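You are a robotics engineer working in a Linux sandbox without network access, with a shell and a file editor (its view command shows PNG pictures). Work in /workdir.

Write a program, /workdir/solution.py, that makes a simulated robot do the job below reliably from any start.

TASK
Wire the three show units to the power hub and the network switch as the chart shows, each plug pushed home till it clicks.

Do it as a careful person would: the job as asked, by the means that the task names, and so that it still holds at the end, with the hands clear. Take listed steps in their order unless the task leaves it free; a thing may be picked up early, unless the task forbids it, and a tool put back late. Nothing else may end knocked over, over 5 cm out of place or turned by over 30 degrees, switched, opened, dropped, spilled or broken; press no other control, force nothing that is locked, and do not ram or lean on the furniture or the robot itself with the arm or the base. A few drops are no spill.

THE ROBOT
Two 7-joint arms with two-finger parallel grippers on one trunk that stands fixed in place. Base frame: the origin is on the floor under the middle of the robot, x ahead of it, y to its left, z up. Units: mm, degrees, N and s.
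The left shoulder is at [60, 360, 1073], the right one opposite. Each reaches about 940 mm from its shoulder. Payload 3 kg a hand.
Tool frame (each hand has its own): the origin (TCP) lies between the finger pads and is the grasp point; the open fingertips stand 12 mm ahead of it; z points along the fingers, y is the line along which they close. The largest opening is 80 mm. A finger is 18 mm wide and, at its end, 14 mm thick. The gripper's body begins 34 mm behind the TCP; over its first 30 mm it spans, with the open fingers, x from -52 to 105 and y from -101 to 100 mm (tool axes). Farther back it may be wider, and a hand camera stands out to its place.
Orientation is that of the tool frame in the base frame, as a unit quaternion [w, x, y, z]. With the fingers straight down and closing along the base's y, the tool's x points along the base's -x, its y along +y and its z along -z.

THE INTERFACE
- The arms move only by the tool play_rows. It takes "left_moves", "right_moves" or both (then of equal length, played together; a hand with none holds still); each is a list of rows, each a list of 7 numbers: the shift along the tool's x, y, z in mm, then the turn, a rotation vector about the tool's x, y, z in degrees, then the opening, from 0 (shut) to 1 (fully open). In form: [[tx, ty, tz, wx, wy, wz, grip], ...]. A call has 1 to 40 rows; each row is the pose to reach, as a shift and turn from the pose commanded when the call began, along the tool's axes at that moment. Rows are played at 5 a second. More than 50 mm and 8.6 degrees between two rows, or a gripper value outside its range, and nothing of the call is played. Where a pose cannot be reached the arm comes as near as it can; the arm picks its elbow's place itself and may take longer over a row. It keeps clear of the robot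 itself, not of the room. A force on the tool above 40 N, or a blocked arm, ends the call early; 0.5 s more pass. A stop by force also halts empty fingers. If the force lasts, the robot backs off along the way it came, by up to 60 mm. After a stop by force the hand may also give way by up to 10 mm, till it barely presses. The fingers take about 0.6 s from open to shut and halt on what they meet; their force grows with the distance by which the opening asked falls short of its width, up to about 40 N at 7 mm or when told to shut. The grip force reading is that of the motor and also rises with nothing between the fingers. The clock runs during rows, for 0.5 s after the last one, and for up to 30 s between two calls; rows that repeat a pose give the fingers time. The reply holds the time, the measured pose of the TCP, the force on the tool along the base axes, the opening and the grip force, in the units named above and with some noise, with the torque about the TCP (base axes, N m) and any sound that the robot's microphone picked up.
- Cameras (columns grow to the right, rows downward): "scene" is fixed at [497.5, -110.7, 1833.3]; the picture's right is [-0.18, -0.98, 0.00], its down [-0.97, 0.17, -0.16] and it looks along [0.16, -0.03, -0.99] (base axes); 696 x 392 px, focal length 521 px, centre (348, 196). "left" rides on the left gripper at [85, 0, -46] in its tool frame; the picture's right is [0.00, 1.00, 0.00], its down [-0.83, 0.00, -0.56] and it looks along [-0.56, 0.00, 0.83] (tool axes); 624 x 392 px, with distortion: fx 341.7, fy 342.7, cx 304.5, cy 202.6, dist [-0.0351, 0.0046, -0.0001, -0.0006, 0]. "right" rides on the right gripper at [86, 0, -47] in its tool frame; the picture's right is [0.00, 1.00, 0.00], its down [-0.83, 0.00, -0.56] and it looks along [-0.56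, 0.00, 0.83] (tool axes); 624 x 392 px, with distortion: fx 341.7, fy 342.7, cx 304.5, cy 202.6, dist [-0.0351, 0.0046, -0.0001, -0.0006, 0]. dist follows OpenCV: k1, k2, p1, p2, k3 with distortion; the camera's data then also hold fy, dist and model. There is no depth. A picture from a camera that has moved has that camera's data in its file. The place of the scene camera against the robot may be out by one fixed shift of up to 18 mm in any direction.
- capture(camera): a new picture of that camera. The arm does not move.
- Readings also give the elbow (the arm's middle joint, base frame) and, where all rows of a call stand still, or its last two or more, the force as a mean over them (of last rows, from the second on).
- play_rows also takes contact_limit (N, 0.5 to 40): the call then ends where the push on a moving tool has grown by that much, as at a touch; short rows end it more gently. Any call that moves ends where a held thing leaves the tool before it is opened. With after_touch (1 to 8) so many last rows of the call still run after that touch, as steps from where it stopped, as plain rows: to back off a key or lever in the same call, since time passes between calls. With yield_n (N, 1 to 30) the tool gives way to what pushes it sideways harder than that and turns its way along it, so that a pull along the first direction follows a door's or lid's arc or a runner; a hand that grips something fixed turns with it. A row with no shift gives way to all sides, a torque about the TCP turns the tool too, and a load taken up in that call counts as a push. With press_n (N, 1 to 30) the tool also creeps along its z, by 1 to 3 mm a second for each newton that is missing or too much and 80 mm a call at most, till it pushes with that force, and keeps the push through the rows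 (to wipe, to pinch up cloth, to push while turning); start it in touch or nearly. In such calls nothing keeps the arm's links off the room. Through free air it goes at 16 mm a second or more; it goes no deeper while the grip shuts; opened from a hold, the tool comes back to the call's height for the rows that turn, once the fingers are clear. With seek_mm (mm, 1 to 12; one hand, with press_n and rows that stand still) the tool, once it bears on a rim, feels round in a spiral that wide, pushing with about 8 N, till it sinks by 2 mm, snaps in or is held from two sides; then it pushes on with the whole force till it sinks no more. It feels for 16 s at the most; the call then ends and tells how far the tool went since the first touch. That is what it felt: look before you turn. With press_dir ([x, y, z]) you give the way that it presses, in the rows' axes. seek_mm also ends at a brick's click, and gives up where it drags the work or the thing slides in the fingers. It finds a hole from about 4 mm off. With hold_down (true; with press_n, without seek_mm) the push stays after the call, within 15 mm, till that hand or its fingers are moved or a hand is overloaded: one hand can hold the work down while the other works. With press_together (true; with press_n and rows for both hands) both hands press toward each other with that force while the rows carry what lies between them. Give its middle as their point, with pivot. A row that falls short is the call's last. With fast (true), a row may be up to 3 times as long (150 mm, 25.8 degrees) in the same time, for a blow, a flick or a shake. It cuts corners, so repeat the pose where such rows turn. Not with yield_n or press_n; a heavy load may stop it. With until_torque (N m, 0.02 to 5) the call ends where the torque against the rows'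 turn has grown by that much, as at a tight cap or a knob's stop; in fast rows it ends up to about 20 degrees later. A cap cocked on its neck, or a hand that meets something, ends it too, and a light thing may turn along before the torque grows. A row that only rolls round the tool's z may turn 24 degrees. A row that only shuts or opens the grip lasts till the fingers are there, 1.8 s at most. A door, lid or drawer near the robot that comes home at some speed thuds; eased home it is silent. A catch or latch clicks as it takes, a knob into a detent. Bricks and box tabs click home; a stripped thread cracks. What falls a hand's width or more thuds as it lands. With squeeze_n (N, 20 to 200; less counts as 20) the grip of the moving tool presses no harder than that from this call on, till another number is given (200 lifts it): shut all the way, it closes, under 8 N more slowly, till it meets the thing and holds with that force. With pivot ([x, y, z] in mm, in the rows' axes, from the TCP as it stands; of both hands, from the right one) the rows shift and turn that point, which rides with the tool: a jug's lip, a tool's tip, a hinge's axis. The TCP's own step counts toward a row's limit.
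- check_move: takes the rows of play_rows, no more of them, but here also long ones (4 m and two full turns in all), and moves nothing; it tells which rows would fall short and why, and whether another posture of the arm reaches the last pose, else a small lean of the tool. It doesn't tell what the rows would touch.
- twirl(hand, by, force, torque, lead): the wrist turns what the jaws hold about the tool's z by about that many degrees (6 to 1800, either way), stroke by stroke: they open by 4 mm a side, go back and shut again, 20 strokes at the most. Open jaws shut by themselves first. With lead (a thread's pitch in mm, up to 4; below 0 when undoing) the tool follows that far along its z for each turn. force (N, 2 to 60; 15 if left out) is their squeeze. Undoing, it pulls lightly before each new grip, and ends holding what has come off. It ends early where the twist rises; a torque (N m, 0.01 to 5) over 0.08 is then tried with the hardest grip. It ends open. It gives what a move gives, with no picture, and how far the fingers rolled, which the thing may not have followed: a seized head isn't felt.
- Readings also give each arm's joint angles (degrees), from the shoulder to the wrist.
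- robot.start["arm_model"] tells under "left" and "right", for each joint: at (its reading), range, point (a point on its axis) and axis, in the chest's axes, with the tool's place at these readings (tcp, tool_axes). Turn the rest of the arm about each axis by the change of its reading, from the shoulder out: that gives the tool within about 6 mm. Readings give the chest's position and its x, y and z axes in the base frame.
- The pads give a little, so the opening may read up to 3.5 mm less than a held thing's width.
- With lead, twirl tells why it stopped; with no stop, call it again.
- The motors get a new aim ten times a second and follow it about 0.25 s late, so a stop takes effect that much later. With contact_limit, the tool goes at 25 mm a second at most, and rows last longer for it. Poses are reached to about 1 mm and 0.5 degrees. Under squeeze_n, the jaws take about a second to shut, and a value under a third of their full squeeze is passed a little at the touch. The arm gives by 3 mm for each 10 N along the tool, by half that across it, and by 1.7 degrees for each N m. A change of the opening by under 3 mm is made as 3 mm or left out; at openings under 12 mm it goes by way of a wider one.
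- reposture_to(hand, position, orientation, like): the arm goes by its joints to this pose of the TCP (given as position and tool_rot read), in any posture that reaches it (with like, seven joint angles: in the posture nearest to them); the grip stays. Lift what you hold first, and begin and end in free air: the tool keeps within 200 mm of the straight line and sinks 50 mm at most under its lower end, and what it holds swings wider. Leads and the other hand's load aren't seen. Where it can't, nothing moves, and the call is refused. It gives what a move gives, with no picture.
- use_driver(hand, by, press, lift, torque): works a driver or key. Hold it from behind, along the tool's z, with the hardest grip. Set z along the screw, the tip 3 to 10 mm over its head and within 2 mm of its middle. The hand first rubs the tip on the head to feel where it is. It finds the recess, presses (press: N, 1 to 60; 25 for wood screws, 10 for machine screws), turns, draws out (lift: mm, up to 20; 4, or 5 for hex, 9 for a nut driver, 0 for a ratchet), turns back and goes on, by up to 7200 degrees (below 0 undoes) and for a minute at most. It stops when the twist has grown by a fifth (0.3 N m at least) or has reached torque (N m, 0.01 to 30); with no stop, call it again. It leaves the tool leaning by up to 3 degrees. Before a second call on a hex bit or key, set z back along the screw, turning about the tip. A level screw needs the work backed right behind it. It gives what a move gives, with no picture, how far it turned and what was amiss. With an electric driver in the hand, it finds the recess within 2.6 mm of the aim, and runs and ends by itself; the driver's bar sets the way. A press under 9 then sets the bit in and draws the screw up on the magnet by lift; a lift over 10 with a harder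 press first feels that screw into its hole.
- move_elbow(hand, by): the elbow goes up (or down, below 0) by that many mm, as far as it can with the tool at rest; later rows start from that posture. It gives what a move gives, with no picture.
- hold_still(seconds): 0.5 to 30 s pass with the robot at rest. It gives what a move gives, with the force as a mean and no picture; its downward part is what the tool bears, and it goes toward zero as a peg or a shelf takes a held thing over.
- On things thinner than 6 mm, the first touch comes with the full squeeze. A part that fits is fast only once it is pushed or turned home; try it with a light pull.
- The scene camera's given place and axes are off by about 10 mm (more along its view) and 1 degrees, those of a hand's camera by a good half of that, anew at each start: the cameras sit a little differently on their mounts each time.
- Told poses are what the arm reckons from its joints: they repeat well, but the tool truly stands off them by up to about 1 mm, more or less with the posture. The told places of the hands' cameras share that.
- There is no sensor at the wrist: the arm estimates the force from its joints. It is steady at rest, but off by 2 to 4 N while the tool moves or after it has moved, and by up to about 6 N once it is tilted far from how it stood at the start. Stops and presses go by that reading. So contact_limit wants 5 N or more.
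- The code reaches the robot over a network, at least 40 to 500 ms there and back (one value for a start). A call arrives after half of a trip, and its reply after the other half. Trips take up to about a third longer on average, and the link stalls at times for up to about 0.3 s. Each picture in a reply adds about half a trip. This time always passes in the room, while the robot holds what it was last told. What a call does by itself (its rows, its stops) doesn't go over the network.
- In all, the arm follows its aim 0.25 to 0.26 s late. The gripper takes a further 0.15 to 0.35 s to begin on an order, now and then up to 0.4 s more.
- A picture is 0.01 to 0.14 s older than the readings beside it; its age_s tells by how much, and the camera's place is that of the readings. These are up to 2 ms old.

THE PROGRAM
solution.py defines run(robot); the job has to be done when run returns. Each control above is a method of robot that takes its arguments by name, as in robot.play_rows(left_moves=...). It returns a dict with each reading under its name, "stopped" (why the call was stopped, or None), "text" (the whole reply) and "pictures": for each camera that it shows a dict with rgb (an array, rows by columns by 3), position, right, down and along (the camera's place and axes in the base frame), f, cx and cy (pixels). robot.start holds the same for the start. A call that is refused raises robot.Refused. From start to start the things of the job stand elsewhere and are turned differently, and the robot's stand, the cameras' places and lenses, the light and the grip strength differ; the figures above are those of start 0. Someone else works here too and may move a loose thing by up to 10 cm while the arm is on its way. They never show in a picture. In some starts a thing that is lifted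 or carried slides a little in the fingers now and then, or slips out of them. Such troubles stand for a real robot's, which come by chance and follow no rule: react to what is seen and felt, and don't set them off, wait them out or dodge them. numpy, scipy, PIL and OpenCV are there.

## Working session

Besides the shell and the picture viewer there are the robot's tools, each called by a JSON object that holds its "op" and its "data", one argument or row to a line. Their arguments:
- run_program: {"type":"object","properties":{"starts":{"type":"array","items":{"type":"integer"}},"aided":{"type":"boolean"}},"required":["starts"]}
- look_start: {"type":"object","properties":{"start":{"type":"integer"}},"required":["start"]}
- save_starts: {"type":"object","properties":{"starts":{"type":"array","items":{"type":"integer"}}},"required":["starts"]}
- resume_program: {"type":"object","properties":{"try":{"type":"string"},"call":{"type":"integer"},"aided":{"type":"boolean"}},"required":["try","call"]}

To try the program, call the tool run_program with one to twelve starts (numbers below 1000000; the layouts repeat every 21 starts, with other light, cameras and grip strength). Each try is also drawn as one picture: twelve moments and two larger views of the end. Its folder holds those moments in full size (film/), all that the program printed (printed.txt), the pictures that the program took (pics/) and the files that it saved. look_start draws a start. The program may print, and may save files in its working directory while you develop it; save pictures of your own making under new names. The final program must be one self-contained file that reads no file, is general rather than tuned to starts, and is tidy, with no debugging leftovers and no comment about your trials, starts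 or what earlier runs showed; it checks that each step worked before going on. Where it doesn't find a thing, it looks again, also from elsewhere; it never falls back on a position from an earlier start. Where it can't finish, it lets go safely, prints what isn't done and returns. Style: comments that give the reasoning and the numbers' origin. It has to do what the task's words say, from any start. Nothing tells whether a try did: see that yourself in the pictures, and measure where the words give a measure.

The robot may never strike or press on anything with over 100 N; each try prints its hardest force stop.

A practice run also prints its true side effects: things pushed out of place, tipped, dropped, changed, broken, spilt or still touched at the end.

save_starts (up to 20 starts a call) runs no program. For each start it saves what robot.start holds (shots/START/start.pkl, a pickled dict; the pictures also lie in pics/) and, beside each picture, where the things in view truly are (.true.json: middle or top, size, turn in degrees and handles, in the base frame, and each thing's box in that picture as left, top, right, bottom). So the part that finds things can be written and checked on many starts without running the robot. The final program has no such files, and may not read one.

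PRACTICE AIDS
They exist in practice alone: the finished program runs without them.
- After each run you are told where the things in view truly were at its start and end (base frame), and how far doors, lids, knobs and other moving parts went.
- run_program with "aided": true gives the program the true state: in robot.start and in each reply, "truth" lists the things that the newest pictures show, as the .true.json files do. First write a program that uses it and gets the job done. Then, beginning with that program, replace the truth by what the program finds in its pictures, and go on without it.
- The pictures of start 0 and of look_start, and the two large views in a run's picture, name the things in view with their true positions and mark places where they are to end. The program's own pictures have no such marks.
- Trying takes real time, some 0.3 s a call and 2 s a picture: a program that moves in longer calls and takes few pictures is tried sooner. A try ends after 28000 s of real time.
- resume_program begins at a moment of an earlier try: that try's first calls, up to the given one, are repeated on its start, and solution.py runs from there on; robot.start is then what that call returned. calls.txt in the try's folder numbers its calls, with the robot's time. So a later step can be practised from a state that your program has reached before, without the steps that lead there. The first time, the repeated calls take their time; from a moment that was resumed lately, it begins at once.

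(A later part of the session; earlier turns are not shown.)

```bash
cd /workdir; ls; wc -l src/*.py; cat src/p1_base.py
```

```text
__pycache__
build.sh
dev
pics
runs
shots
solution.py
src
src_010
src_013
start0
tools_mont.py
v
  234 src/p1_base.py
  150 src/p2_row.py
  340 src/p3_see.py
  168 src/p4_plan.py
  473 src/p5_job.py
 1365 total
"""Wire three show units to a power hub and a network switch, as the chart shows.

The program finds the row of sockets and calibrates both hand cameras on it. Then, plug by plug,
it surveys the table, measures the chosen plug from three close views, picks it up and pushes it
home till the click is heard. A plug that lies badly is first turned over or laid on a clear spot.
At the end every socket is looked at once more. Units: mm, degrees, N.
"""
from dataclasses import dataclass
from itertools import combinations, product

import cv2
import numpy as np
from scipy.optimize import least_squares, minimize
from scipy.spatial import cKDTree
from scipy.spatial.transform import Rotation

# ------------------------------------------------------------------------------------ the job
# The five boxes are screwed down in one row. All sizes in this block were measured in calibrated
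# close-up pictures or by touch. Per socket: its offset to the left of the row's middle, and the
# lead that the wiring chart gives it.
SOCKETS = {
    'hub 5 V': (330, 'black'), 'hub 12 V': (290, 'red'), 'hub 19 V': (250, 'white'),
    'server power': (164, 'red'), 'server network': (116, 'yellow'),
    'node power': (24, 'white'), 'node network': (-24, 'green'),
    'miner power': (-116, 'black'), 'miner network': (-164, 'blue'),
    'switch 1': (-250, 'yellow'), 'switch 2': (-290, 'green'), 'switch 3': (-330, 'blue'),
}
POWER, NETWORK = ('red', 'white', 'black'), ('yellow', 'green', 'blue')
LEADS = POWER + NETWORK
SOCKET_HEIGHT = 34.0
# Solids of the row: offset to the left, half width, from and to behind the faces, height.
BOXES = [(290, 65, 0, 72, 67), (140, 52, 0, 72, 67), (0, 52, 0, 82, 67), (-140, 52, 0, 72, 67),
         (-290, 65, 0, 62, 67), (-140, 24, 20, 68, 80)]                # the last is the miner's fan
TAB_HALF_WIDTH, TAB_LENGTH, TAB_HEIGHT = 11, 22, 5                     # screw tab before each box

# ---------------------------------------------------------------------------------- the robot
HANDS = ('left', 'right')
SIDE = {'left': 1, 'right': -1}
OTHER = {'left': 'right', 'right': 'left'}
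FULL_OPENING = 80.0
FINGERS_DOWN = np.diag([-1.0, 1.0, -1.0])
UP = np.array([0.0, 0.0, 1.0])


def rot(axis, angle):
    i, j = {'x': (1, 2), 'y': (2, 0), 'z': (0, 1)}[axis]
    matrix, cos, sin = np.eye(3), np.cos(np.radians(angle)), np.sin(np.radians(angle))
    matrix[i, i], matrix[i, j], matrix[j, i], matrix[j, j] = cos, -sin, sin, cos
    return matrix


def turn(vector):
    return Rotation.from_rotvec(vector, degrees=True).as_matrix()


def turn_vector(matrix):
    return Rotation.from_matrix(matrix).as_rotvec(degrees=True)


def attitude(heading, tilt=0.0, roll=0.0):
    """Axes (ahead, left, up) of a thing that points along heading, its nose raised by tilt."""
    return rot('z', heading) @ rot('y', -tilt) @ rot('x', roll)


def tool_axes(heading=0.0, pitch=0.0, roll=0.0):
    """Fingers down, the camera looking along heading; pitch swings the fingertips forward."""
    return attitude(heading, 0.0, roll) @ rot('y', -pitch) @ FINGERS_DOWN


def wrap(angle):
    return (angle + 180.0) % 360.0 - 180.0


def grid(*axes):
    return np.stack(np.meshgrid(*axes, indexing='ij'), -1).reshape(-1, len(axes)).astype(float)


class GiveUp(Exception):
    """The job cannot be carried on."""


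class View:
    """A hand camera's picture. fix holds the shift and turn that correct the camera's told pose."""

    def __init__(self, shot, fix):
        self.shot, self.rgb = shot, shot['rgb']
        told = Rotation.from_matrix(np.array([shot['right'], shot['down'], shot['along']]).T).as_matrix()
        self.origin = shot['position'] + told @ fix[:3]
        self.axes = told @ turn(fix[3:])

    def project(self, points):
        """Pixels (column, row) of base-frame points; far outside the picture if behind the lens."""
        local = (points - self.origin) @ self.axes
        depth = np.maximum(local[..., 2], 1e-3)
        x, y = local[..., 0] / depth, local[..., 1] / depth
        k1, k2, p1, p2 = self.shot.get('dist', np.zeros(5))[:4]
        r2 = np.minimum(x * x + y * y, 3.0)            # the lens model only holds inside the picture
        gain = 1 + r2 * (k1 + r2 * k2)
        column = self.shot['cx'] + self.shot['f'] * (x * gain + 2 * p1 * x * y + p2 * (r2 + 2 * x * x))
        row = self.shot['cy'] + self.shot.get('fy', self.shot['f']) * (y * gain + p1 * (r2 + 2 * y * y) + 2 * p2 * x * y)
        return np.where(local[..., 2:] > 5, np.clip(np.stack([column, row], -1), -1e4, 1e4), -1e4)

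    def shows(self, points):
        pixels = self.project(points)
        return np.all((pixels >= 0) & (pixels <= np.array(self.rgb.shape[1::-1]) - 1), axis=-1)

    def sample(self, image, points):
        """The image's values at a 2-D array of points; zero outside the picture."""
        return cv2.remap(image, self.project(points).astype(np.float32), None, cv2.INTER_LINEAR)


class Arms:
    """Moves to absolute poses, on top of the robot's relative rows. Each call starts afresh from
    the measured pose, so errors do not add up; a long move ends within a few mm, a short one within 1."""

    def __init__(self, robot):
        self.robot, self.reading = robot, robot.start
        self.opening = {hand: min(self.gap(hand), FULL_OPENING) for hand in HANDS}
        self.camera_fix = {hand: np.zeros(6) for hand in HANDS}
        self.clicks = self.pops = 0             # heard so far: plugs going home, plugs coming out

    def pose(self, hand):
        w, x, y, z = self.reading[hand + '_tool_rot']
        return np.array(self.reading[hand + '_position'], float), Rotation.from_quat([x, y, z, w]).as_matrix()

    def gap(self, hand):
        return self.reading[hand + '_finger_gap']

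    def look(self, hand):
        view = View(self.robot.capture(camera=hand)['pictures'][hand], self.camera_fix[hand])
        view.hand, view.tool, view.gap = hand, self.pose(hand), self.gap(hand)
        return view

    @staticmethod
    def split(hand, axes):
        """Heading and lean of a tool. The heading is unwrapped to the range of that arm's last
        joint (some 120 degrees outward, 210 inward), so that no path winds it past its stop."""
        x, y, z, w = Rotation.from_matrix(axes @ FINGERS_DOWN).as_quat()
        heading = wrap(np.degrees(2 * np.arctan2(z, w)) + 35 * SIDE[hand]) - 35 * SIDE[hand]
        return heading, turn_vector(rot('z', -heading) @ axes @ FINGERS_DOWN)

    @staticmethod
    def reach_left(hand, position, axes):
        """Millimetres by which the arm could still stretch at this pose. From the arm model: the
        wrist lies 207 mm behind the TCP and 88 mm off the tool's axis, at most 719 from the shoulder."""
        arm = position - 207 * axes[:, 2] - [60, 360 * SIDE[hand], 1073]
        along = arm @ axes[:, 2]
        return 719 - np.hypot(along, np.sqrt(arm @ arm - along ** 2) - 88)

    def path(self, hand, poses, step, angle_step=6.5):
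        """Poses at most step mm and angle_step degrees apart, from the present one through poses."""
        path, (start, start_axes) = [], self.pose(hand)
        for end, end_axes in poses:
            (h0, lean0), (h1, lean1) = self.split(hand, start_axes), self.split(hand, end_axes)
            angle = np.hypot(h1 - h0, np.linalg.norm(lean1 - lean0))
            count = int(np.ceil(max(np.linalg.norm(end - start) / step, angle / angle_step, 1e-3)))
            for t in np.arange(1, count + 1) / count:
                axes = rot('z', h0 + t * (h1 - h0)) @ turn(lean0 + t * (lean1 - lean0)) @ FINGERS_DOWN
                path.append((start + t * (end - start), axes))
            start, start_axes = end, end_axes
        return path

    def rows(self, hand, path):
        """Rows for a path. A turn past half a circle keeps its sense, so that rows stay close."""
        origin, frame = self.pose(hand)
        rows, last = [], np.zeros(3)
        for position, axes in path:
            vector = turn_vector(frame.T @ axes)
            if np.linalg.norm(vector - last) > 180:
                vector *= 1 - 360 / np.linalg.norm(vector)
            rows.append([*(frame.T @ (position - origin)), *vector, self.opening[hand] / FULL_OPENING])
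            last = vector
        return np.array(rows).tolist()

    def send(self, control, **arguments):
        """One call that moves. True unless it was stopped or refused."""
        try:
            self.reading = getattr(self.robot, control)(**arguments)
        except self.robot.Refused:
            return False
        heard = ' '.join(line for line in self.reading['text'].splitlines() if line.startswith('heard'))
        self.clicks += heard.count('snap')
        self.pops += heard.count('pop')
        return not self.reading['stopped']

    def play(self, paths, **options):
        """Play the paths of one or both hands together. True if nothing stopped them."""
        length = max(map(len, paths.values()))
        paths = {hand: path + path[-1:] * (length - len(path)) for hand, path in paths.items()}
        per_call = 26                                           # so many rows turn by under half a circle
        for first in range(0, length, per_call):
            moves = {hand + '_moves': self.rows(hand, path[first:first + per_call]) for hand, path in paths.items()}
            if not self.send('play_rows', **moves, **options):
                return False
        return True

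    def is_at(self, hand, pose, tolerance=8.0):
        position, axes = self.pose(hand)
        return max(np.linalg.norm(position - pose[0]), np.linalg.norm(turn_vector(axes.T @ pose[1]))) < tolerance

    def go(self, hand, *poses, step=40.0, opening=None, **options):
        """Move through poses, and rest for one row so that the arm settles. True if it arrived."""
        if opening is not None:
            self.opening[hand] = opening
        path = self.path(hand, poses, step)
        return self.play({hand: path + path[-1:]}, **options) and self.is_at(hand, poses[-1])

    def travel(self, poses):
        """Take empty hands, opened, to poses high over the table. An arm that a joint's stop holds
        back is brought there in the posture it had at the start."""
        self.opening.update(dict.fromkeys(poses, FULL_OPENING))
        paths = {hand: self.path(hand, [pose], 47.0) for hand, pose in poses.items()}
        self.play({hand: path + path[-1:] for hand, path in paths.items()})
        for hand, (position, axes) in poses.items():
            if not self.is_at(hand, (position, axes), 20.0):
                self.send('reposture_to', hand=hand, position=position.tolist(), like=self.robot.start[hand + '_joint angles'],
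                          orientation=np.roll(Rotation.from_matrix(axes).as_quat(), 1).tolist())

    def grip(self, hand, opening, back=0.0):
        """Set the fingers' opening, after drawing back along them. Any load is taken off first, or
        the fingers would scrape; the arm gives by 0.3 mm a newton along them and half that across."""
        force = self.pose(hand)[1].T @ self.reading[hand + '_wrist_force']
        shift = np.sign(force) * np.maximum(abs(force) - 4, 0) * [0.15, 0.15, 0.3] - [0, 0, back]
        rows = [[*shift.tolist(), 0, 0, 0, gap / FULL_OPENING] for gap in (self.opening[hand], opening, opening)]
        self.opening[hand] = opening
        return self.send('play_rows', **{hand + '_moves': rows})

    def can_reach(self, hand, *poses):
        rows = self.rows(hand, self.path(hand, poses, 150.0, 30.0))
        try:
            return 'fall short' not in self.robot.check_move(**{hand + '_moves': rows})['text']
        except self.robot.Refused:
            return False
```

```bash
cd /workdir; cat src/p4_plan.py
```

```text
# ----------------------------------------------------------------------------- planning a grasp
FINGERTIP = 12.0                # ahead of the TCP
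CARRY_HEIGHT = 85.0             # of the TCP: hand, camera and plug then pass over the boxes
NOTHING = np.zeros((0, 3))
CORD = 4.4                      # thickness of a cord (3.8 for power, 4.7 for network)


def hand_outline(gap):
    """Points of a hand that can meet the table or a box, in tool axes: the tapering fingers, the
    rail they run on, the body above it, a block at its front and the camera at its back."""
    fingers = [grid([-9, 9], [-out, -gap / 2, gap / 2, out], [z])
               for z, out in zip(np.linspace(FINGERTIP, -34, 6), np.linspace(14, 26, 6) + gap / 2)]
    return np.concatenate(fingers + [grid([-24, 24], np.linspace(-101, 101, 81), [-34.5]),
                                     grid([-33, 33], np.linspace(-101, 101, 21), [-42]),
                                     grid([-52], [-25, 0, 25], [-45]), grid([70, 88, 105], [-17, 17], [-34])])


def free_run(row, position, axes, outline, boxes=solids(1.5)):
    """How far a hand can go on along its fingers: till it meets the table or a screw tab, and till it
    meets a box. Below 0, it is too deep already."""
    points, way = row.local(position + outline @ axes.T), axes[:, 2] @ row.axes + 1e-9
    crossings = (boxes[:, :, None] - points) / way
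    enter, leave = crossings.min(1).max(-1), crossings.max(1).min(-1)
    runs = np.where(enter < leave, enter, np.inf).min(1)
    return min(runs[len(BOXES):].min(), np.min(points[:, 2] / -way[2])), runs[:len(BOXES)].min()


def run_onto(tops, position, axes, opening):
    """How far the fingertips can go on till they stand on one of these points."""
    x, y, z = ((tops - position) @ axes).T
    return z[(abs(x) < 10.5) & (abs(y) < opening / 2 + 15.5)].min(initial=99) - FINGERTIP


def strain(hand, position, axes, spare=2.0):
    """A cost for poses near the arm's full stretch or its last joint's stop; infinite beyond them.
    A swing of the elbow takes that joint's place for some 35 degrees."""
    azimuth = np.degrees(np.arctan2(position[1] - 360 * SIDE[hand], position[0] - 60))
    outward = SIDE[hand] * (Arms.split(hand, axes)[0] - azimuth)
    reach, excess = Arms.reach_left(hand, position, axes) - spare, max(outward - 115, -200 - outward, 0)
    return np.inf if reach < 0 or excess > 35 else max(20 - reach, 0) / 8 + excess / 8


@dataclass
class Hold:
    """How a plug sits in a hand: its middle and its axes, in tool axes."""
    centre: np.ndarray
    axes: np.ndarray

    def tool_for(self, centre, axes):
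        tool = axes @ self.axes.T
        return centre - tool @ self.centre, tool


def hold_of(plug, position, axes):
    """The hold after a tool at this pose has shut. The pads centre the plug and turn its nearest
    faces flat to them; its place and slope along the pads stay as they were."""
    ahead = axes.T @ plug.axes[:, 0]
    upright = FINGERS_DOWN @ rot('y', np.degrees(np.arctan2(ahead[2], -ahead[0])))
    return Hold(axes.T @ (plug.centre - position) * [1, 0, 1], upright @ rot('x', 90 * plug.quarters))


def at_socket(row, socket, hold, tip_before, above=0.0, lean=np.eye(3)):
    """The tool's pose when the held plug's tip is tip_before mm before its socket."""
    axes, tip = row.axes @ lean, row.sockets[socket] - tip_before * row.axes[:, 0] + above * UP
    return hold.tool_for(tip - Plug(SOCKETS[socket][1], None, 0).tip * axes[:, 0], axes)


@dataclass
class Grasp:
    hand: str
    plug: Plug                  # as it will lie to the hand; taken by its cord, it comes out straight
    position: np.ndarray
    axes: np.ndarray
    width: float                # of what is gripped
    opening: float
    depth: float                # by which the fingertips pass its axis
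    direct: bool                # good enough to push the plug home with
    cost: float

    def back(self, distance):
        return self.position - distance * self.axes[:, 2], self.axes


def plan_grasps(row, hand, plug, socket, along, cords=NOTHING, plugs=NOTHING):
    """Ways for a hand to take a plug, along mm ahead of its middle. The hand may lean about the plug
    to clear the boxes, and its fingers may stand on other cords, but not on other plugs; both cost
    depth. A round plug holds while the pads reach to its axis, a square one with less."""
    if along < -25:
        width, height, firm, least, rolls = CORD, CORD, np.inf, 1.0, (0, 4, 8)
    elif plug.lead in POWER:
        width, height, firm, least, rolls = 10.2, 10.2, 0.6, 0.3, (0, 4, 8, 11)
    else:
        width, height = (11.5, 14.0) if plug.quarters % 2 else (14.0, 11.5)
        firm, least, rolls = -1.0, -3.0, (0, 4, 8, 11, 14, 16)
    outline, point, grasps = hand_outline(width), plug.centre + along * plug.axes[:, 0], []
    pressed = cords * [1, 1, 0] + (row.table + CORD) * UP
    for pitch, side in product((10, 16, 22, 4, 0, -8, -16), (1, -1)):
        for roll in side * np.array(rolls)[side < 0:]:
            slant = abs(roll - plug.roll + 90 * plug.quarters) if width > 11 else 0.0
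            axes = attitude(plug.heading, plug.tilt, roll) @ rot('y', -pitch) @ FINGERS_DOWN
            level = point - FINGERTIP * axes[:, 2]                  # the fingertips at the plug's axis
            opening = max(width * np.cos(np.radians(slant)) + height * np.sin(np.radians(slant)) + 6.5, 13.0)
            depth, box_run = free_run(row, level, axes, outline)
            unhindered = min(depth, 5.0)
            depth = min(unhindered, run_onto(np.concatenate([pressed, plugs]), level, axes, opening))
            # Other cords between the jaws would be caught too, unless they pass under a plug's body.
            x, y, _ = abs((cords - level) @ axes).T
            raised = cords[:, 2] - max(row.table + 6.5, point[2])
            caught = np.sum((x < 11) & (y < opening / 2) & ((raised > 0) | (width == CORD))) > 3
            bent = np.sort(np.append(raised[(x < 11) & (y < opening / 2 + 15)], [0] * 4))[-4]
            if depth < least or box_run < depth + 1 or slant > 29 or caught:
                continue
            position = level + depth * axes[:, 2]
            cost = (strain(hand, position, axes) + 0.5 * max(3.5 - depth, 0) + 0.15 * max(slant - 14, 0) + 0.15 * bent
                    + 0.04 * abs(pitch - 10) + 0.04 * abs(roll) + 0.04 * abs(along + 3))
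            home = np.inf
            if depth >= firm and -8 < along < -2 and pitch > 0 and not plug.quarters:
                home = strain(hand, *at_socket(row, socket, hold_of(plug, position, axes), -10), spare=14)
            if cost < np.inf:
                grasps.append(Grasp(hand, plug, position, axes, width, opening, depth, home < np.inf, cost + min(home, 10)))
            if depth == unhindered and slant <= 14:                 # leaning further gains nothing
                break
    return grasps


def plan_rakes(row, hand, plug, pieces, plugs):
    """Ways to set the shut fingers down between a lead and the boxes, near its plug, to draw it away
    from them. The hand faces the boxes, and its lean lets the fingertips get close to them. Where
    there is no room behind the lead, they bear on its top, which moves it less far."""
    half = 5.1 if plug.lead in POWER else 7.0
    points = [(4, plug.centre - 4 * plug.axes[:, 0], half)] + [(distance, piece.centre, CORD / 2) for distance, piece in pieces]
    outline, rakes = hand_outline(0), []
    for (distance, point, half), pitch, short in product(points, (15, 19), (0, 3, 6, 9, 12)):
        axes = tool_axes(row.heading, pitch)
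        slant = abs(row.axes[:, 1] @ plug.axes[:, 1] / (row.axes[:, 1] @ plug.axes[:, 0] + 1e-9))
        edge = point + (half + 2 + min(14 * slant, 14) - short) * row.axes[:, 0]
        edge[2] = row.table + 1 if short < 3 else point[2] + half - 1
        position = edge - axes @ [9, 0, FINGERTIP]
        table_run, box_run = free_run(row, position, axes, outline)
        cost = strain(hand, position, axes) + distance / 25 + short + (pitch - 15) / 8
        if min(box_run, table_run + 2, run_onto(plugs, position, axes, 8)) > 0 and cost < np.inf:
            rakes.append(Grasp(hand, plug, position, axes, 0.0, 0.0, -short, False, cost))
    return rakes


def nearer_hand(place):
    return 'left' if place[1] > 0 else 'right'


def lead_sockets(lead):
    """A lead's two sockets, the left one first."""
    return [name for name, (_, colour) in SOCKETS.items() if colour == lead]


def lead_length(lead):
    """From plug to plug; as measured, 145 mm more than lies between its sockets and 355 at least."""
    left, right = (SOCKETS[name][0] for name in lead_sockets(lead))
    return max(left - right + 145.0, 355.0)


def final_loop(lead):
    """Where a lead will lie when both its plugs are in, in the row's axes: it leaves them 30 mm before
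    the boxes and bows out like half an ellipse, which is about 2.15 times its half axes' diagonal long."""
    left, right = (SOCKETS[name][0] for name in lead_sockets(lead))
    half_span, angles = (left - right) / 2, np.linspace(0, np.pi, 80)
    depth = np.sqrt(((lead_length(lead) - 55) / 2.15) ** 2 - half_span ** 2)
    return np.stack([-30 - depth * np.sin(angles) ** 0.8, (left + right) / 2 + half_span * np.cos(angles)], -1)
```

```bash
cd /workdir; cat src/p5_job.py
```

```text
# -------------------------------------------------------------------------------- doing the job
MAX_STEPS = 40                  # twelve plugs, and room for moving and turning them


@dataclass
class Step:
    """A plug to take with a hand. far: the lead's other plug, if it is known. drag: that plug
    cannot be taken where it lies, and is to be drawn out by this one. aside: the plug is only to be
    moved out of another lead's way."""
    cost: float
    hand: str
    plug: Plug
    socket: str
    far: np.ndarray
    drag: bool = False
    aside: bool = False


class Job:
    def __init__(self, robot):
        self.arms = Arms(robot)
        self.rows, self.table, self.sights, self.loose = {}, None, [], {}
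        self.clicked = set()                # sockets at which a click was heard
        self.seated = set()                 # those of them whose plug is still there
        self.tried = []                     # the lead of each step that plugged nothing in
        self.missed = []                    # plugs that could not be taken as they lay
        self.decoys = []                    # supposed plugs that a close look did not bear out
        self.set_aside = set()              # sockets whose plug was moved out of the way

    # ---- looking
    def over_table(self, hand, outward, before=204.0, above=207.0, pitch=-5.0):
        """From this pose the camera takes in the table from its front edge to the boxes."""
        row = self.rows[hand]
        return row.world([-before, outward * SIDE[hand], above]), tool_axes(row.heading, pitch)

    def park(self, hand):
        if not self.arms.is_at(hand, self.over_table(hand, 425), 20.0):
            self.arms.travel({hand: self.over_table(hand, 425)})

    def find_sockets(self):
        middles = locate_row(self.arms)
        for hand in HANDS:
            self.arms.travel({OTHER[hand]: (middles[hand] + [-240, -440 * SIDE[hand], 200], tool_axes())})
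            self.rows[hand] = calibrate(self.arms, hand, middles[hand])

    def picture_table(self, **pose):
        """Four sights of the table; the hand that is nearer the middle looks there first."""
        views, inner = [], min(HANDS, key=lambda h: abs(self.rows[h].local(self.arms.pose(h)[0])[1]))
        for hand in (inner, OTHER[inner]):
            self.arms.travel({hand: self.over_table(hand, 140, **pose), OTHER[hand]: self.over_table(OTHER[hand], 425, **pose)})
            views += [self.arms.look(each) for each in HANDS]
        if self.table is None:
            self.table = measure_table(views, self.rows['left'])
        return [Sight(view, self.rows[view.hand], self.table) for view in views]

    def seated_plug(self, hand, socket):
        """A plug that is home: the front of its body is flush with the box."""
        row, lead = self.rows[hand], SOCKETS[socket][1]
        return Plug(lead, row.sockets[socket] - (12.5 if lead in POWER else 10.5) * row.axes[:, 0], row.heading)

    def open_sockets(self, lead):
        return [name for name in lead_sockets(lead) if name not in self.seated]

    def seated_plugs(self, hand, lead):
        return [self.seated_plug(hand, name) for name in lead_sockets(lead) if name in self.seated]

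    def survey(self):
        """Find the loose plugs of the unfinished leads. While one is not seen clearly, the table is
        looked at from another place. The pale tip of a network plug can pass for a white plug, so
        the network plugs are found first."""
        self.sights = []
        for pose in ({}, dict(before=150.0, above=170.0, pitch=4.0)):
            self.sights += self.picture_table(**pose)
            self.loose, tips, clear = {}, [], True
            for lead in filter(self.open_sockets, NETWORK + POWER):
                decoys = [plug.centre for plug in self.decoys if plug.lead == lead] + tips * (lead == 'white')
                wanted = len(self.open_sockets(lead))
                self.loose[lead] = spot_plugs(self.sights, self.rows['left'], lead, self.seated_plugs('left', lead), decoys)[:wanted]
                tips += [plug.centre + 17 * plug.axes[:, 0] for plug in self.loose[lead] if lead in NETWORK]
                clear &= sum(plug.match > 0.25 for plug in self.loose[lead]) == wanted
            if clear:
                break

    def look_closely(self, hand, centre, heading, stands):
        """Sights of a place from stands: ahead of it, to its left, above it, and the hand's pitch."""
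        row, sights = self.rows[hand], []
        places = centre + np.array(stands)[:, :3] @ attitude(heading).T
        # Kept before the faces, the camera sees past the boxes and the hand stays off the chart.
        places[:2] -= max(row.local(places[:2])[:, 0].max() + 15, 0) * row.axes[:, 0]
        places -= np.outer(np.maximum(row.local(places)[:, 0] + 15, 0), row.axes[:, 0])
        for place, (*_, pitch) in zip(places, stands):
            axes = tool_axes(heading, pitch)
            outward = (place - [60, 360 * SIDE[hand], 0]) * [1, 1, 0]
            lean = turn(3 * np.cross(outward, UP) / np.linalg.norm(outward))
            for _ in range(8):                          # leaning away from the shoulder adds reach
                if self.arms.reach_left(hand, place, axes) < 15:
                    axes = lean @ axes
            self.arms.go(hand, (place, axes), step=48, opening=FULL_OPENING)
            sights.append(Sight(self.arms.look(hand), row, self.table))
        return sights

    def inspect(self):
        """Look down on each box's plugs along the row; only those seen in place count as seated.
        Returns by how much each of them seems to stand out of its socket."""
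        proud = {}
        for offset, half_width, *_ in BOXES[:5]:
            names = [name for name in self.clicked if abs(SOCKETS[name][0] - offset) < half_width]
            if not names:
                continue
            hand = nearer_hand(self.rows['left'].world([0, offset, 0]))
            row = self.rows[hand]
            self.park(OTHER[hand])
            sights = self.look_closely(hand, row.world([-25, offset, SOCKET_HEIGHT]), row.heading - 90 * SIDE[hand],
                                       [(-70, 0, 100, 10), (-10, 0, 100, 0)])
            for name in names:
                home = self.seated_plug(hand, name)
                if is_there(sights, home):
                    plug = PlugFit(sights, home.lead, home.centre).refine(home, [1, 1, 0], 40)[1]
                    proud[name] = (home.centre - plug.centre) @ row.axes[:, 0]
        print('inspected', {name: round(x, 1) for name, x in proud.items()})
        for name in self.seated - set(proud): print('unseated', name)
        self.seated = set(proud)
        return proud

    def clearance(self, lead):
        """For each cell of the table: the distance to other leads, boxes and edges; and the cells."""
        def other_leads(sight):
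            own = cv2.dilate(sight.ink[lead], np.ones((13, 13)))        # with its pale parts and its shade
            return np.max([ink * (1 - own * (colour in ('white', 'black')))
                           for colour, ink in sight.ink.items() if colour != lead], axis=0) * ~sight.hidden

        taken, cells = plan_view(self.rows['left'], self.sights, other_leads, 3)
        shown, _ = plan_view(self.rows['left'], self.sights, lambda sight: ~sight.hidden, 3)
        free = (np.nan_to_num(taken).max(0) < 0.5) & (np.nan_to_num(shown).max(0) > 0.5)
        return 2 * cv2.distanceTransform(free.astype(np.uint8), cv2.DIST_L2, 5), cells

    def lying_on(self, lead):
        """The unfinished leads that lie across a lead."""
        return {other for sight in self.sights for other in crossing_leads(sight, lead) if other in self.loose}

    # ---- choosing
    def misses(self, plug):
        return sum(other.lead == plug.lead and np.linalg.norm(other.centre - plug.centre) < 15 for other in self.missed)

    def best_hand(self, plug, socket):
        """Cost and hand of the best grasp, as far as the survey tells; the cost is infinite if none."""
        hands = [hand for hand in HANDS if plug.centre[1] * SIDE[hand] > -180]
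        for along in (-3, 8):
            options = [(grasp.cost, hand) for hand in hands for grasp in plan_grasps(self.rows[hand], hand, plug, socket, along)]
            if options:
                return min(options)
        return np.inf, nearer_hand(plug.centre)

    def steps_for(self, lead):
        """A step for each loose plug of a lead. The left plug goes to the left socket."""
        row, sockets = self.rows['left'], self.open_sockets(lead)
        ends = sorted(self.loose[lead], key=lambda plug: -row.local(plug.centre)[1])
        if len(ends) == 1 < len(sockets) and ends[0].axes[:, 0] @ row.axes[:, 1] < 0:
            sockets = sockets[1:]                       # a plug that points right is the right end
        fixed = [row.sockets[name] for name in lead_sockets(lead) if name in self.seated]
        return [Step(*self.best_hand(plug, socket), plug, socket, (fixed + [end.centre for end in ends if end is not plug] + [None])[0])
                for plug, socket in zip(ends, sockets)]

    def next_for(self, lead):
        """The step that a lead needs. Of two plugs the harder goes first, while the lead is still free;
        if only one can be taken, the other is drawn out by it."""
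        steps = self.steps_for(lead)
        easy = [step for step in steps if step.cost < np.inf and self.misses(step.plug) < 3]
        if not easy:
            return min(steps, key=lambda step: (self.misses(step.plug), self.rows['left'].local(step.plug.centre)[0]))
        step = max(easy, key=lambda step: step.cost)
        step.drag = len(easy) < 2 and len(self.open_sockets(lead)) == 2
        return step

    def in_the_way(self, lead):
        """The plugs of other leads that a lead will lie on when both its plugs are in."""
        return [plug for other, plugs in self.loose.items() if other != lead for plug in plugs
                if np.linalg.norm(final_loop(lead) - self.rows['left'].local(plug.centre)[:2], axis=1).min() < 24]

    def choose(self):
        """The next step. A lead that is begun is finished first. Else that lead is taken which lies on
        top, nearest the boxes and clear of others, and whose arch will cover the fewest plugs; these are
        moved aside first. A lead that keeps giving trouble has to wait."""
        row, steps = self.rows['left'], []
        for lead, ends in self.loose.items():
            if not ends:
                continue
            step, begun = self.next_for(lead), len(self.open_sockets(lead)) == 1
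            room, cells = self.clearance(lead)
            crowding = sum(max(24 - room.flat[np.argmin(np.linalg.norm(cells - row.local(plug.centre), axis=-1))], 0) for plug in ends)
            step.cost = (-30 * begun - 3 * (self.tried[-1:] == [lead]) + 5 * max(self.tried.count(lead) - 2, 0)
                         + (8 + 8 * step.drag) * len(self.lying_on(lead)) + crowding / 10 + 2.5 * len(self.in_the_way(lead))
                         + 20 * (step.far is None) + 30 * (step.plug.match < 0.25) + 50 * (self.misses(step.plug) > 2)
                         - max(row.local(plug.centre)[0] for plug in ends) / 15)
            steps.append(step)
        best = min(steps, key=lambda step: step.cost, default=None)
        for plug in self.in_the_way(best.plug.lead) if best else []:
            step = next(step for step in self.steps_for(plug.lead) if step.plug is plug)
            if step.cost < 13 and step.socket not in self.set_aside and plug.match > 0.25:
                self.set_aside.add(step.socket)
                step.aside = True
                return step
        return best

    def find_grasp(self, step, sights):
        """How to get at a measured plug: by its body, else by its cord, else with a rake of the shut
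        fingers. Each miss at the same place puts the next of these ways first."""
        hand, row, plug, socket = step.hand, self.rows[step.hand], step.plug, step.socket
        others = [other for ends in self.loose.values() for other in ends
                  if other.lead != plug.lead or np.linalg.norm(other.centre - plug.centre) > 60]
        # A push on the first 40 mm of its cord would lever a seated plug out.
        others = [(other, -18) for other in others] + [(self.seated_plug(hand, name), -60) for name in self.seated]
        tops = np.concatenate([NOTHING] + [other.centre + grid(np.arange(end, 22, 3), [-4, 0, 4], [5]) @ other.axes.T
                                           for other, end in others])
        further = []

        def cord_sights():
            if not further:
                further.extend(self.look_closely(hand, plug.centre, plug.heading, [(-75, 55, 100, 12), (-75, -55, 100, 12)]))
            return sights + further

        def by_body():
            cords = other_cords(sights, plug, 40)
            return [grasp for along in (-3, -7, 4, 10, -13) for grasp in plan_grasps(row, hand, plug, socket, along, cords, tops)]

        def by_cord():
            cords, grasps = other_cords(cord_sights(), plug, 135), []
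            for distance, piece in trace_cord(cord_sights(), plug, row.table)[1::2]:
                piece.centre = piece.centre + distance * piece.axes[:, 0]
                grasps += plan_grasps(row, hand, piece, socket, -distance, cords, tops)
            return grasps

        def by_rake():
            return plan_rakes(row, hand, plug, trace_cord(cord_sights(), plug, row.table)[1::2], tops)

        ways = [by_body] if step.aside else [by_body, by_cord, by_rake]
        for way in np.roll(ways, -self.misses(plug)):
            for grasp in sorted(way(), key=lambda grasp: grasp.cost)[:8]:
                if self.arms.can_reach(hand, grasp.back(60), grasp.back(0)):
                    return grasp
        return None

    def clear_spots(self, step, hold, taut_from=None):
        """Costs and tool poses for laying the plug where it will be easy to take, best first: away from
        boxes, edges and other leads, not far off, in line with its cord and within the cord's reach."""
        row, plug = self.rows[step.hand], step.plug
        room, cells = self.clearance(plug.lead)
        places, room = row.world(cells[::3, ::3].reshape(-1, 3) * [1, 1, 0]) + 6 * UP, room[::3, ::3].ravel()
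        before, aside = -row.local(places)[:, 0], abs(row.local(places)[:, 1])
        if step.aside:
            arches = np.concatenate([final_loop(lead) for lead in self.loose if lead != plug.lead])
            room = np.minimum(room, cKDTree(arches).query(row.local(places)[:, :2])[0] - 10)
        anchor, span = (plug.centre - 220 * plug.axes[:, 0], 220) if taut_from is None else (taut_from, lead_length(plug.lead) - 20)
        costs = (np.linalg.norm(places - plug.centre, axis=1) / 30 + np.maximum(36 - room, 0) / 2
                 + abs(np.linalg.norm(places - anchor, axis=1) - span) / 25 + np.maximum(120 - before, 0) / 4
                 + np.maximum(before + self.table[0, 0] + 70, 0) / 4 + np.maximum(aside - self.table[1, 1] + 60, 0) / 4)
        if len(self.open_sockets(plug.lead)) == 1:
            # The cord leaves its socket straight, and the bend takes up some of its length.
            costs += np.maximum(np.linalg.norm(places - step.far, axis=1) - lead_length(plug.lead) + 80, 0) / 2
        inserters = [hand for hand in HANDS if strain(hand, row.sockets[step.socket] - [15, 0, -8], tool_axes(0, 16), 8) < np.inf]
        spots, usable = [], np.flatnonzero((room > 4) & (before > 70) & (before < -self.table[0, 0] - 35))
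        for i in usable[np.argsort(costs[usable])[:900:3]]:
            heading = np.degrees(np.arctan2(*(places[i] - anchor)[1::-1]))
            pose = hold.tool_for(places[i], attitude(heading, 0, 90 * plug.quarters))
            if free_run(row, *pose, hand_outline(24))[1] > 2 and row.local(pose[0])[0] > self.table[0, 0] + 20:
                later = min([strain(hand, places[i], tool_axes(heading, 10)) for hand in inserters] + [9])
                spots.append((costs[i] + 2 * strain(step.hand, *pose) + 2 * later, pose))
        return sorted((spot for spot in spots if spot[0] < np.inf), key=lambda spot: spot[0])

    # ---- handling
    def holds(self, grasp):
        """The gap reads up to 2 mm under a plug's width; a second cord in the grip adds 3 or more."""
        return -2.8 < self.arms.gap(grasp.hand) - grasp.width < 1.2

    def withdraw(self, hand):
        position, axes = self.arms.pose(hand)
        position = position - 30 * axes[:, 2]
        self.arms.go(hand, (position, axes), (position + max(self.rows[hand].table + 110 - position[2], 0) * UP, axes), step=20)

    def let_go(self, hand, opening=24.0):
        self.arms.grip(hand, opening)
        self.withdraw(hand)

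    def touch_down(self, grasp):
        """Go down to a grasp, the last of the way slowly and ready for a touch. The table's height is
        known to 2 mm, so a shallow grasp goes on by that much. Returns how far the hand fell short."""
        arms, hand = self.arms, grasp.hand
        arms.go(hand, grasp.back(60), grasp.back(40), opening=grasp.opening)
        arms.go(hand, grasp.back(22), step=8)
        arms.go(hand, grasp.back(-np.clip(4 - grasp.depth, 0, 2)), step=2.5, contact_limit=8)
        return (grasp.position - arms.pose(hand)[0]) @ grasp.axes[:, 2]

    def pick(self, grasp):
        """Take the plug and lift it. Returns its hold, or None with the hand empty and clear. The plug
        is lifted toward its cord, which slackens it and draws the plug out from under other leads."""
        arms, hand, row = self.arms, grasp.hand, self.rows[grasp.hand]
        if self.touch_down(grasp) < 5:
            grasp.direct &= arms.grip(hand, 0.0, back=0.4)          # a jolt would have shifted the plug
            hold = hold_of(grasp.plug, *arms.pose(hand))
            if self.holds(grasp):
                # A plug that sticks in the mouth of a socket has to come out straight.
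                sticks = row.local(grasp.plug.centre + grasp.plug.tip * grasp.plug.axes[:, 0])[::2] > [0, 25]
                clear = grasp.position - 20 * row.axes[:, 0] if sticks.all() else grasp.back(20)[0] - 12 * grasp.plug.axes[:, 0]
                lifted = (clear - 15 * grasp.axes[:, 2] - 12 * grasp.plug.axes[:, 0]) * [1, 1, 0] + (row.table + CARRY_HEIGHT) * UP
                arms.go(hand, (clear, grasp.axes), (lifted, tool_axes(grasp.plug.heading, 10)), step=15, contact_limit=16)
                if self.holds(grasp):
                    return hold
        self.let_go(hand, grasp.opening)
        return None

    def rake(self, grasp):
        """Draw the lead toward the robot till the fingers can take it upright, 110 mm before the boxes.
        Behind the lead they keep just off the table; on top of it they press a little."""
        arms, hand, row = self.arms, grasp.hand, self.rows[grasp.hand]
        behind = self.touch_down(grasp) < 3.5 and grasp.depth == 0
        position, axes = arms.pose(hand)
        position = position + (1.0 if behind else -1.0) * UP
        stroke = max(row.local(position)[0] + 92, 35)
        arms.go(hand, (position, axes), (position - stroke * row.axes[:, 0], axes), step=4, contact_limit=14)
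        self.withdraw(hand)

    def lay_down(self, hand, pose):
        """Lower the plug till it is just above the table or meets something, and let go."""
        position, axes = pose
        position = position + min(free_run(self.rows[hand], position, axes, hand_outline(22))[0], 0) * axes[:, 2]
        self.arms.go(hand, (position + 55 * UP, axes), step=20, contact_limit=14)
        position = self.arms.pose(hand)[0] * [1, 1, 0] + position[2] * UP
        self.arms.go(hand, (position + 22 * UP, axes), step=15)
        self.arms.go(hand, (position + 3 * UP, axes), step=2.5, contact_limit=7)
        self.let_go(hand)

    def turn_over(self, hand, plug, spots):
        """Roll a network plug by 65 degrees, well past its balance at 40 to 50, and let it slide off the
        finger onto its next face; the stiff cord turns the far plug along. If the arm cannot lean the
        short way to clip up, it goes the long way round. False if it can do neither."""
        row, options = self.rows[hand], []
        for (cost, (position, upright)), swing, way in product(spots[:60:10], (0, 20, -20, 40, -40), (1, -1)):
            upright = rot('z', swing) @ upright
            axes = turn(65 * way * attitude(Arms.split(hand, upright)[0])[:, 0]) @ upright
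            height = row.table + 14 - (hand_outline(50) @ axes.T)[:, 2].min()       # the rail clears other plugs
            position = position * [1, 1, 0] + height * UP
            long_way = way * plug.roll > 0 and abs(plug.quarters) == 1
            if row.local(position - 207 * axes[:, 2])[0] < -30:                     # the wrist stays off the boxes
                poses = [(position + 10 * UP, upright), (position + 10 * UP, axes), (position, axes),
                         (position - 35 * axes[:, 2], axes), (position - 35 * axes[:, 2] + 40 * UP, upright)]
                options.append((cost + abs(swing) / 12 + 12 * long_way + 0.5 * (way * plug.roll > 0), poses))
        for _, poses in sorted(options, key=lambda option: option[0]):
            if self.arms.can_reach(hand, *poses):
                self.arms.go(hand, *poses[:3], step=15, contact_limit=18)
                self.arms.grip(hand, 50.0)
                self.arms.go(hand, *poses[3:], step=15)
                return True
        return False

    def draw_out(self, step, hold):
        """Pull the lead till its far plug lies some 130 mm before the boxes; returns that place. The hand
        goes toward the robot, and to the side by what a long lead needs beyond that. If the far plug was
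        not seen, the lead is lifted over the table's middle instead, which draws it in from any side."""
        row, plug, length = self.rows[step.hand], step.plug, lead_length(step.plug.lead)
        side = np.sign(plug.axes[:, 0] @ row.axes[:, 1])
        if step.far is None:
            far = np.array([-160, row.local(plug.centre)[1] - 200 * side, 6])
            reach = [0, 100 * side, length - 40]
        else:
            far = np.array([-130, row.local(step.far)[1] + 50 * side, 6])
            reach = [-200, side * np.sqrt((length - 15) ** 2 - 200 ** 2 - 170 ** 2), 170]
        axes = attitude(row.heading + side * 100, 0, 90 * plug.quarters)
        self.arms.go(step.hand, hold.tool_for(row.world(far + reach), axes), step=20, contact_limit=14)
        return row.world(far)

    def press(self, grasp, hold, socket):
        """Push till the plug clicks; 27 N is more than the stiffer network plugs take. The robot feels
        for the hole itself. A plug that sticks in it is rocked a little. True if it clicked."""
        arms, hand, row = self.arms, grasp.hand, self.rows[grasp.hand]
        clicks, push = arms.clicks, dict(press_n=27, press_dir=(arms.pose(hand)[1].T @ row.axes[:, 0]).tolist())
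        arms.play({hand: [arms.pose(hand)] * 5}, seek_mm=5, **push)
        if arms.clicks == clicks and self.holds(grasp):
            before = (at_socket(row, socket, hold, 0)[0] - arms.pose(hand)[0]) @ row.axes[:, 0]
            leans = [np.eye(3)] * 4 + [turn([0, 4 * np.cos(a), 2 * np.sin(a)]) for a in np.linspace(0, 4 * np.pi, 16)]
            arms.play({hand: [at_socket(row, socket, hold, before, lean=lean) for lean in leans + [np.eye(3)] * 4]}, **push)
        return arms.clicks > clicks

    def push_home(self, grasp, hold, socket):
        """Bring the plug to its socket and push it home. If that fails, draw it back; it is still held."""
        arms, hand, row = self.arms, grasp.hand, self.rows[grasp.hand]
        arrived = arms.go(hand, at_socket(row, socket, hold, 25, 40), at_socket(row, socket, hold, 12), step=20, contact_limit=14)
        if arrived and self.holds(grasp):
            arms.go(hand, at_socket(row, socket, hold, 1.5), step=4, contact_limit=10)
            if self.press(grasp, hold, socket):
                return True
        position, axes = arms.pose(hand)
        position = position - 25 * row.axes[:, 0]
        arms.go(hand, (position, axes), (position + 40 * UP, axes), step=10)
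        return False

    def press_again(self, socket):
        """Take a plug where it stands in its socket and push it. True if it clicked: it had been loose."""
        hand = nearer_hand(self.rows['left'].sockets[socket])
        row, plug, clicks = self.rows[hand], self.seated_plug(hand, socket), self.arms.clicks
        self.park(OTHER[hand])
        for grasp in sorted(plan_grasps(row, hand, plug, socket, -7), key=lambda grasp: grasp.cost)[:1]:
            self.arms.travel({hand: grasp.back(90)})
            if self.touch_down(grasp) < 3 and self.arms.grip(hand, 0.0) and self.holds(grasp):
                self.arms.play({hand: [self.arms.pose(hand)] * 20}, press_n=27, press_dir=(grasp.axes.T @ row.axes[:, 0]).tolist())
            self.let_go(hand, 22.0)
        return self.arms.clicks > clicks

    def check_sockets(self):
        """See which plugs are still in. If more were heard to come out than are missing, one stands
        loose in its socket; it is sought among those that seem to stand out most."""
        expected = len(self.seated) - self.arms.pops
        proud = self.inspect()
        if len(self.seated) > expected:
            any(self.press_again(name) for name in sorted(proud, key=proud.get, reverse=True)[:4])
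        self.arms.pops = 0

    def carry_out(self, step):
        """One step. True if it left a plug seated."""
        hand, seen = step.hand, step.plug
        self.park(OTHER[hand])
        sights = self.look_closely(hand, seen.centre, seen.heading, [(-5, 55, 100, 12), (-5, -55, 100, 12), (55, 0, 85, -18)])
        step.plug = measure_plug(sights, seen, self.rows[hand], self.seated_plugs(hand, seen.lead))
        print('measured', step.plug)
        if step.plug is None:
            self.decoys.append(seen)
            return False
        grasp = self.find_grasp(step, sights)
        print('grasp', grasp)
        if grasp and not grasp.width:
            self.rake(grasp)
        hold = self.pick(grasp) if grasp and grasp.width else None
        if hold is None:
            self.missed.append(seen)
            return False
        self.missed, self.decoys = [], []
        taut_from = self.draw_out(step, hold) if step.drag else None
        if grasp.direct and not step.aside and self.holds(grasp) and self.push_home(grasp, hold, step.socket):
            self.clicked.add(step.socket)
            self.seated.add(step.socket)
            self.let_go(hand, 22.0)
            return True
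        if not self.holds(grasp):
            self.let_go(hand)
            return False
        spots = self.clear_spots(step, hold, taut_from)
        if step.drag or not (step.plug.quarters and self.turn_over(hand, step.plug, spots)):
            self.lay_down(hand, spots[0][1] if spots else grasp.back(0))
        return False

    def wire(self):
        self.find_sockets()
        for _ in range(MAX_STEPS):
            self.survey()
            step = self.choose()
            print('step', step)
            if step and not self.carry_out(step) and not step.aside:
                self.tried.append(SOCKETS[step.socket][1])
            if step is None or self.arms.pops or len(self.seated) == len(SOCKETS):
                self.check_sockets()
            if len(self.seated) == len(SOCKETS):
                return


def run(robot):
    job = Job(robot)
    try:
        job.wire()
    except GiveUp as reason:
        print('Stopped:', reason)
    if len(job.rows) == 2:
        job.picture_table()
    print('Not plugged in:', ', '.join(name for name in SOCKETS if name not in job.seated))
```

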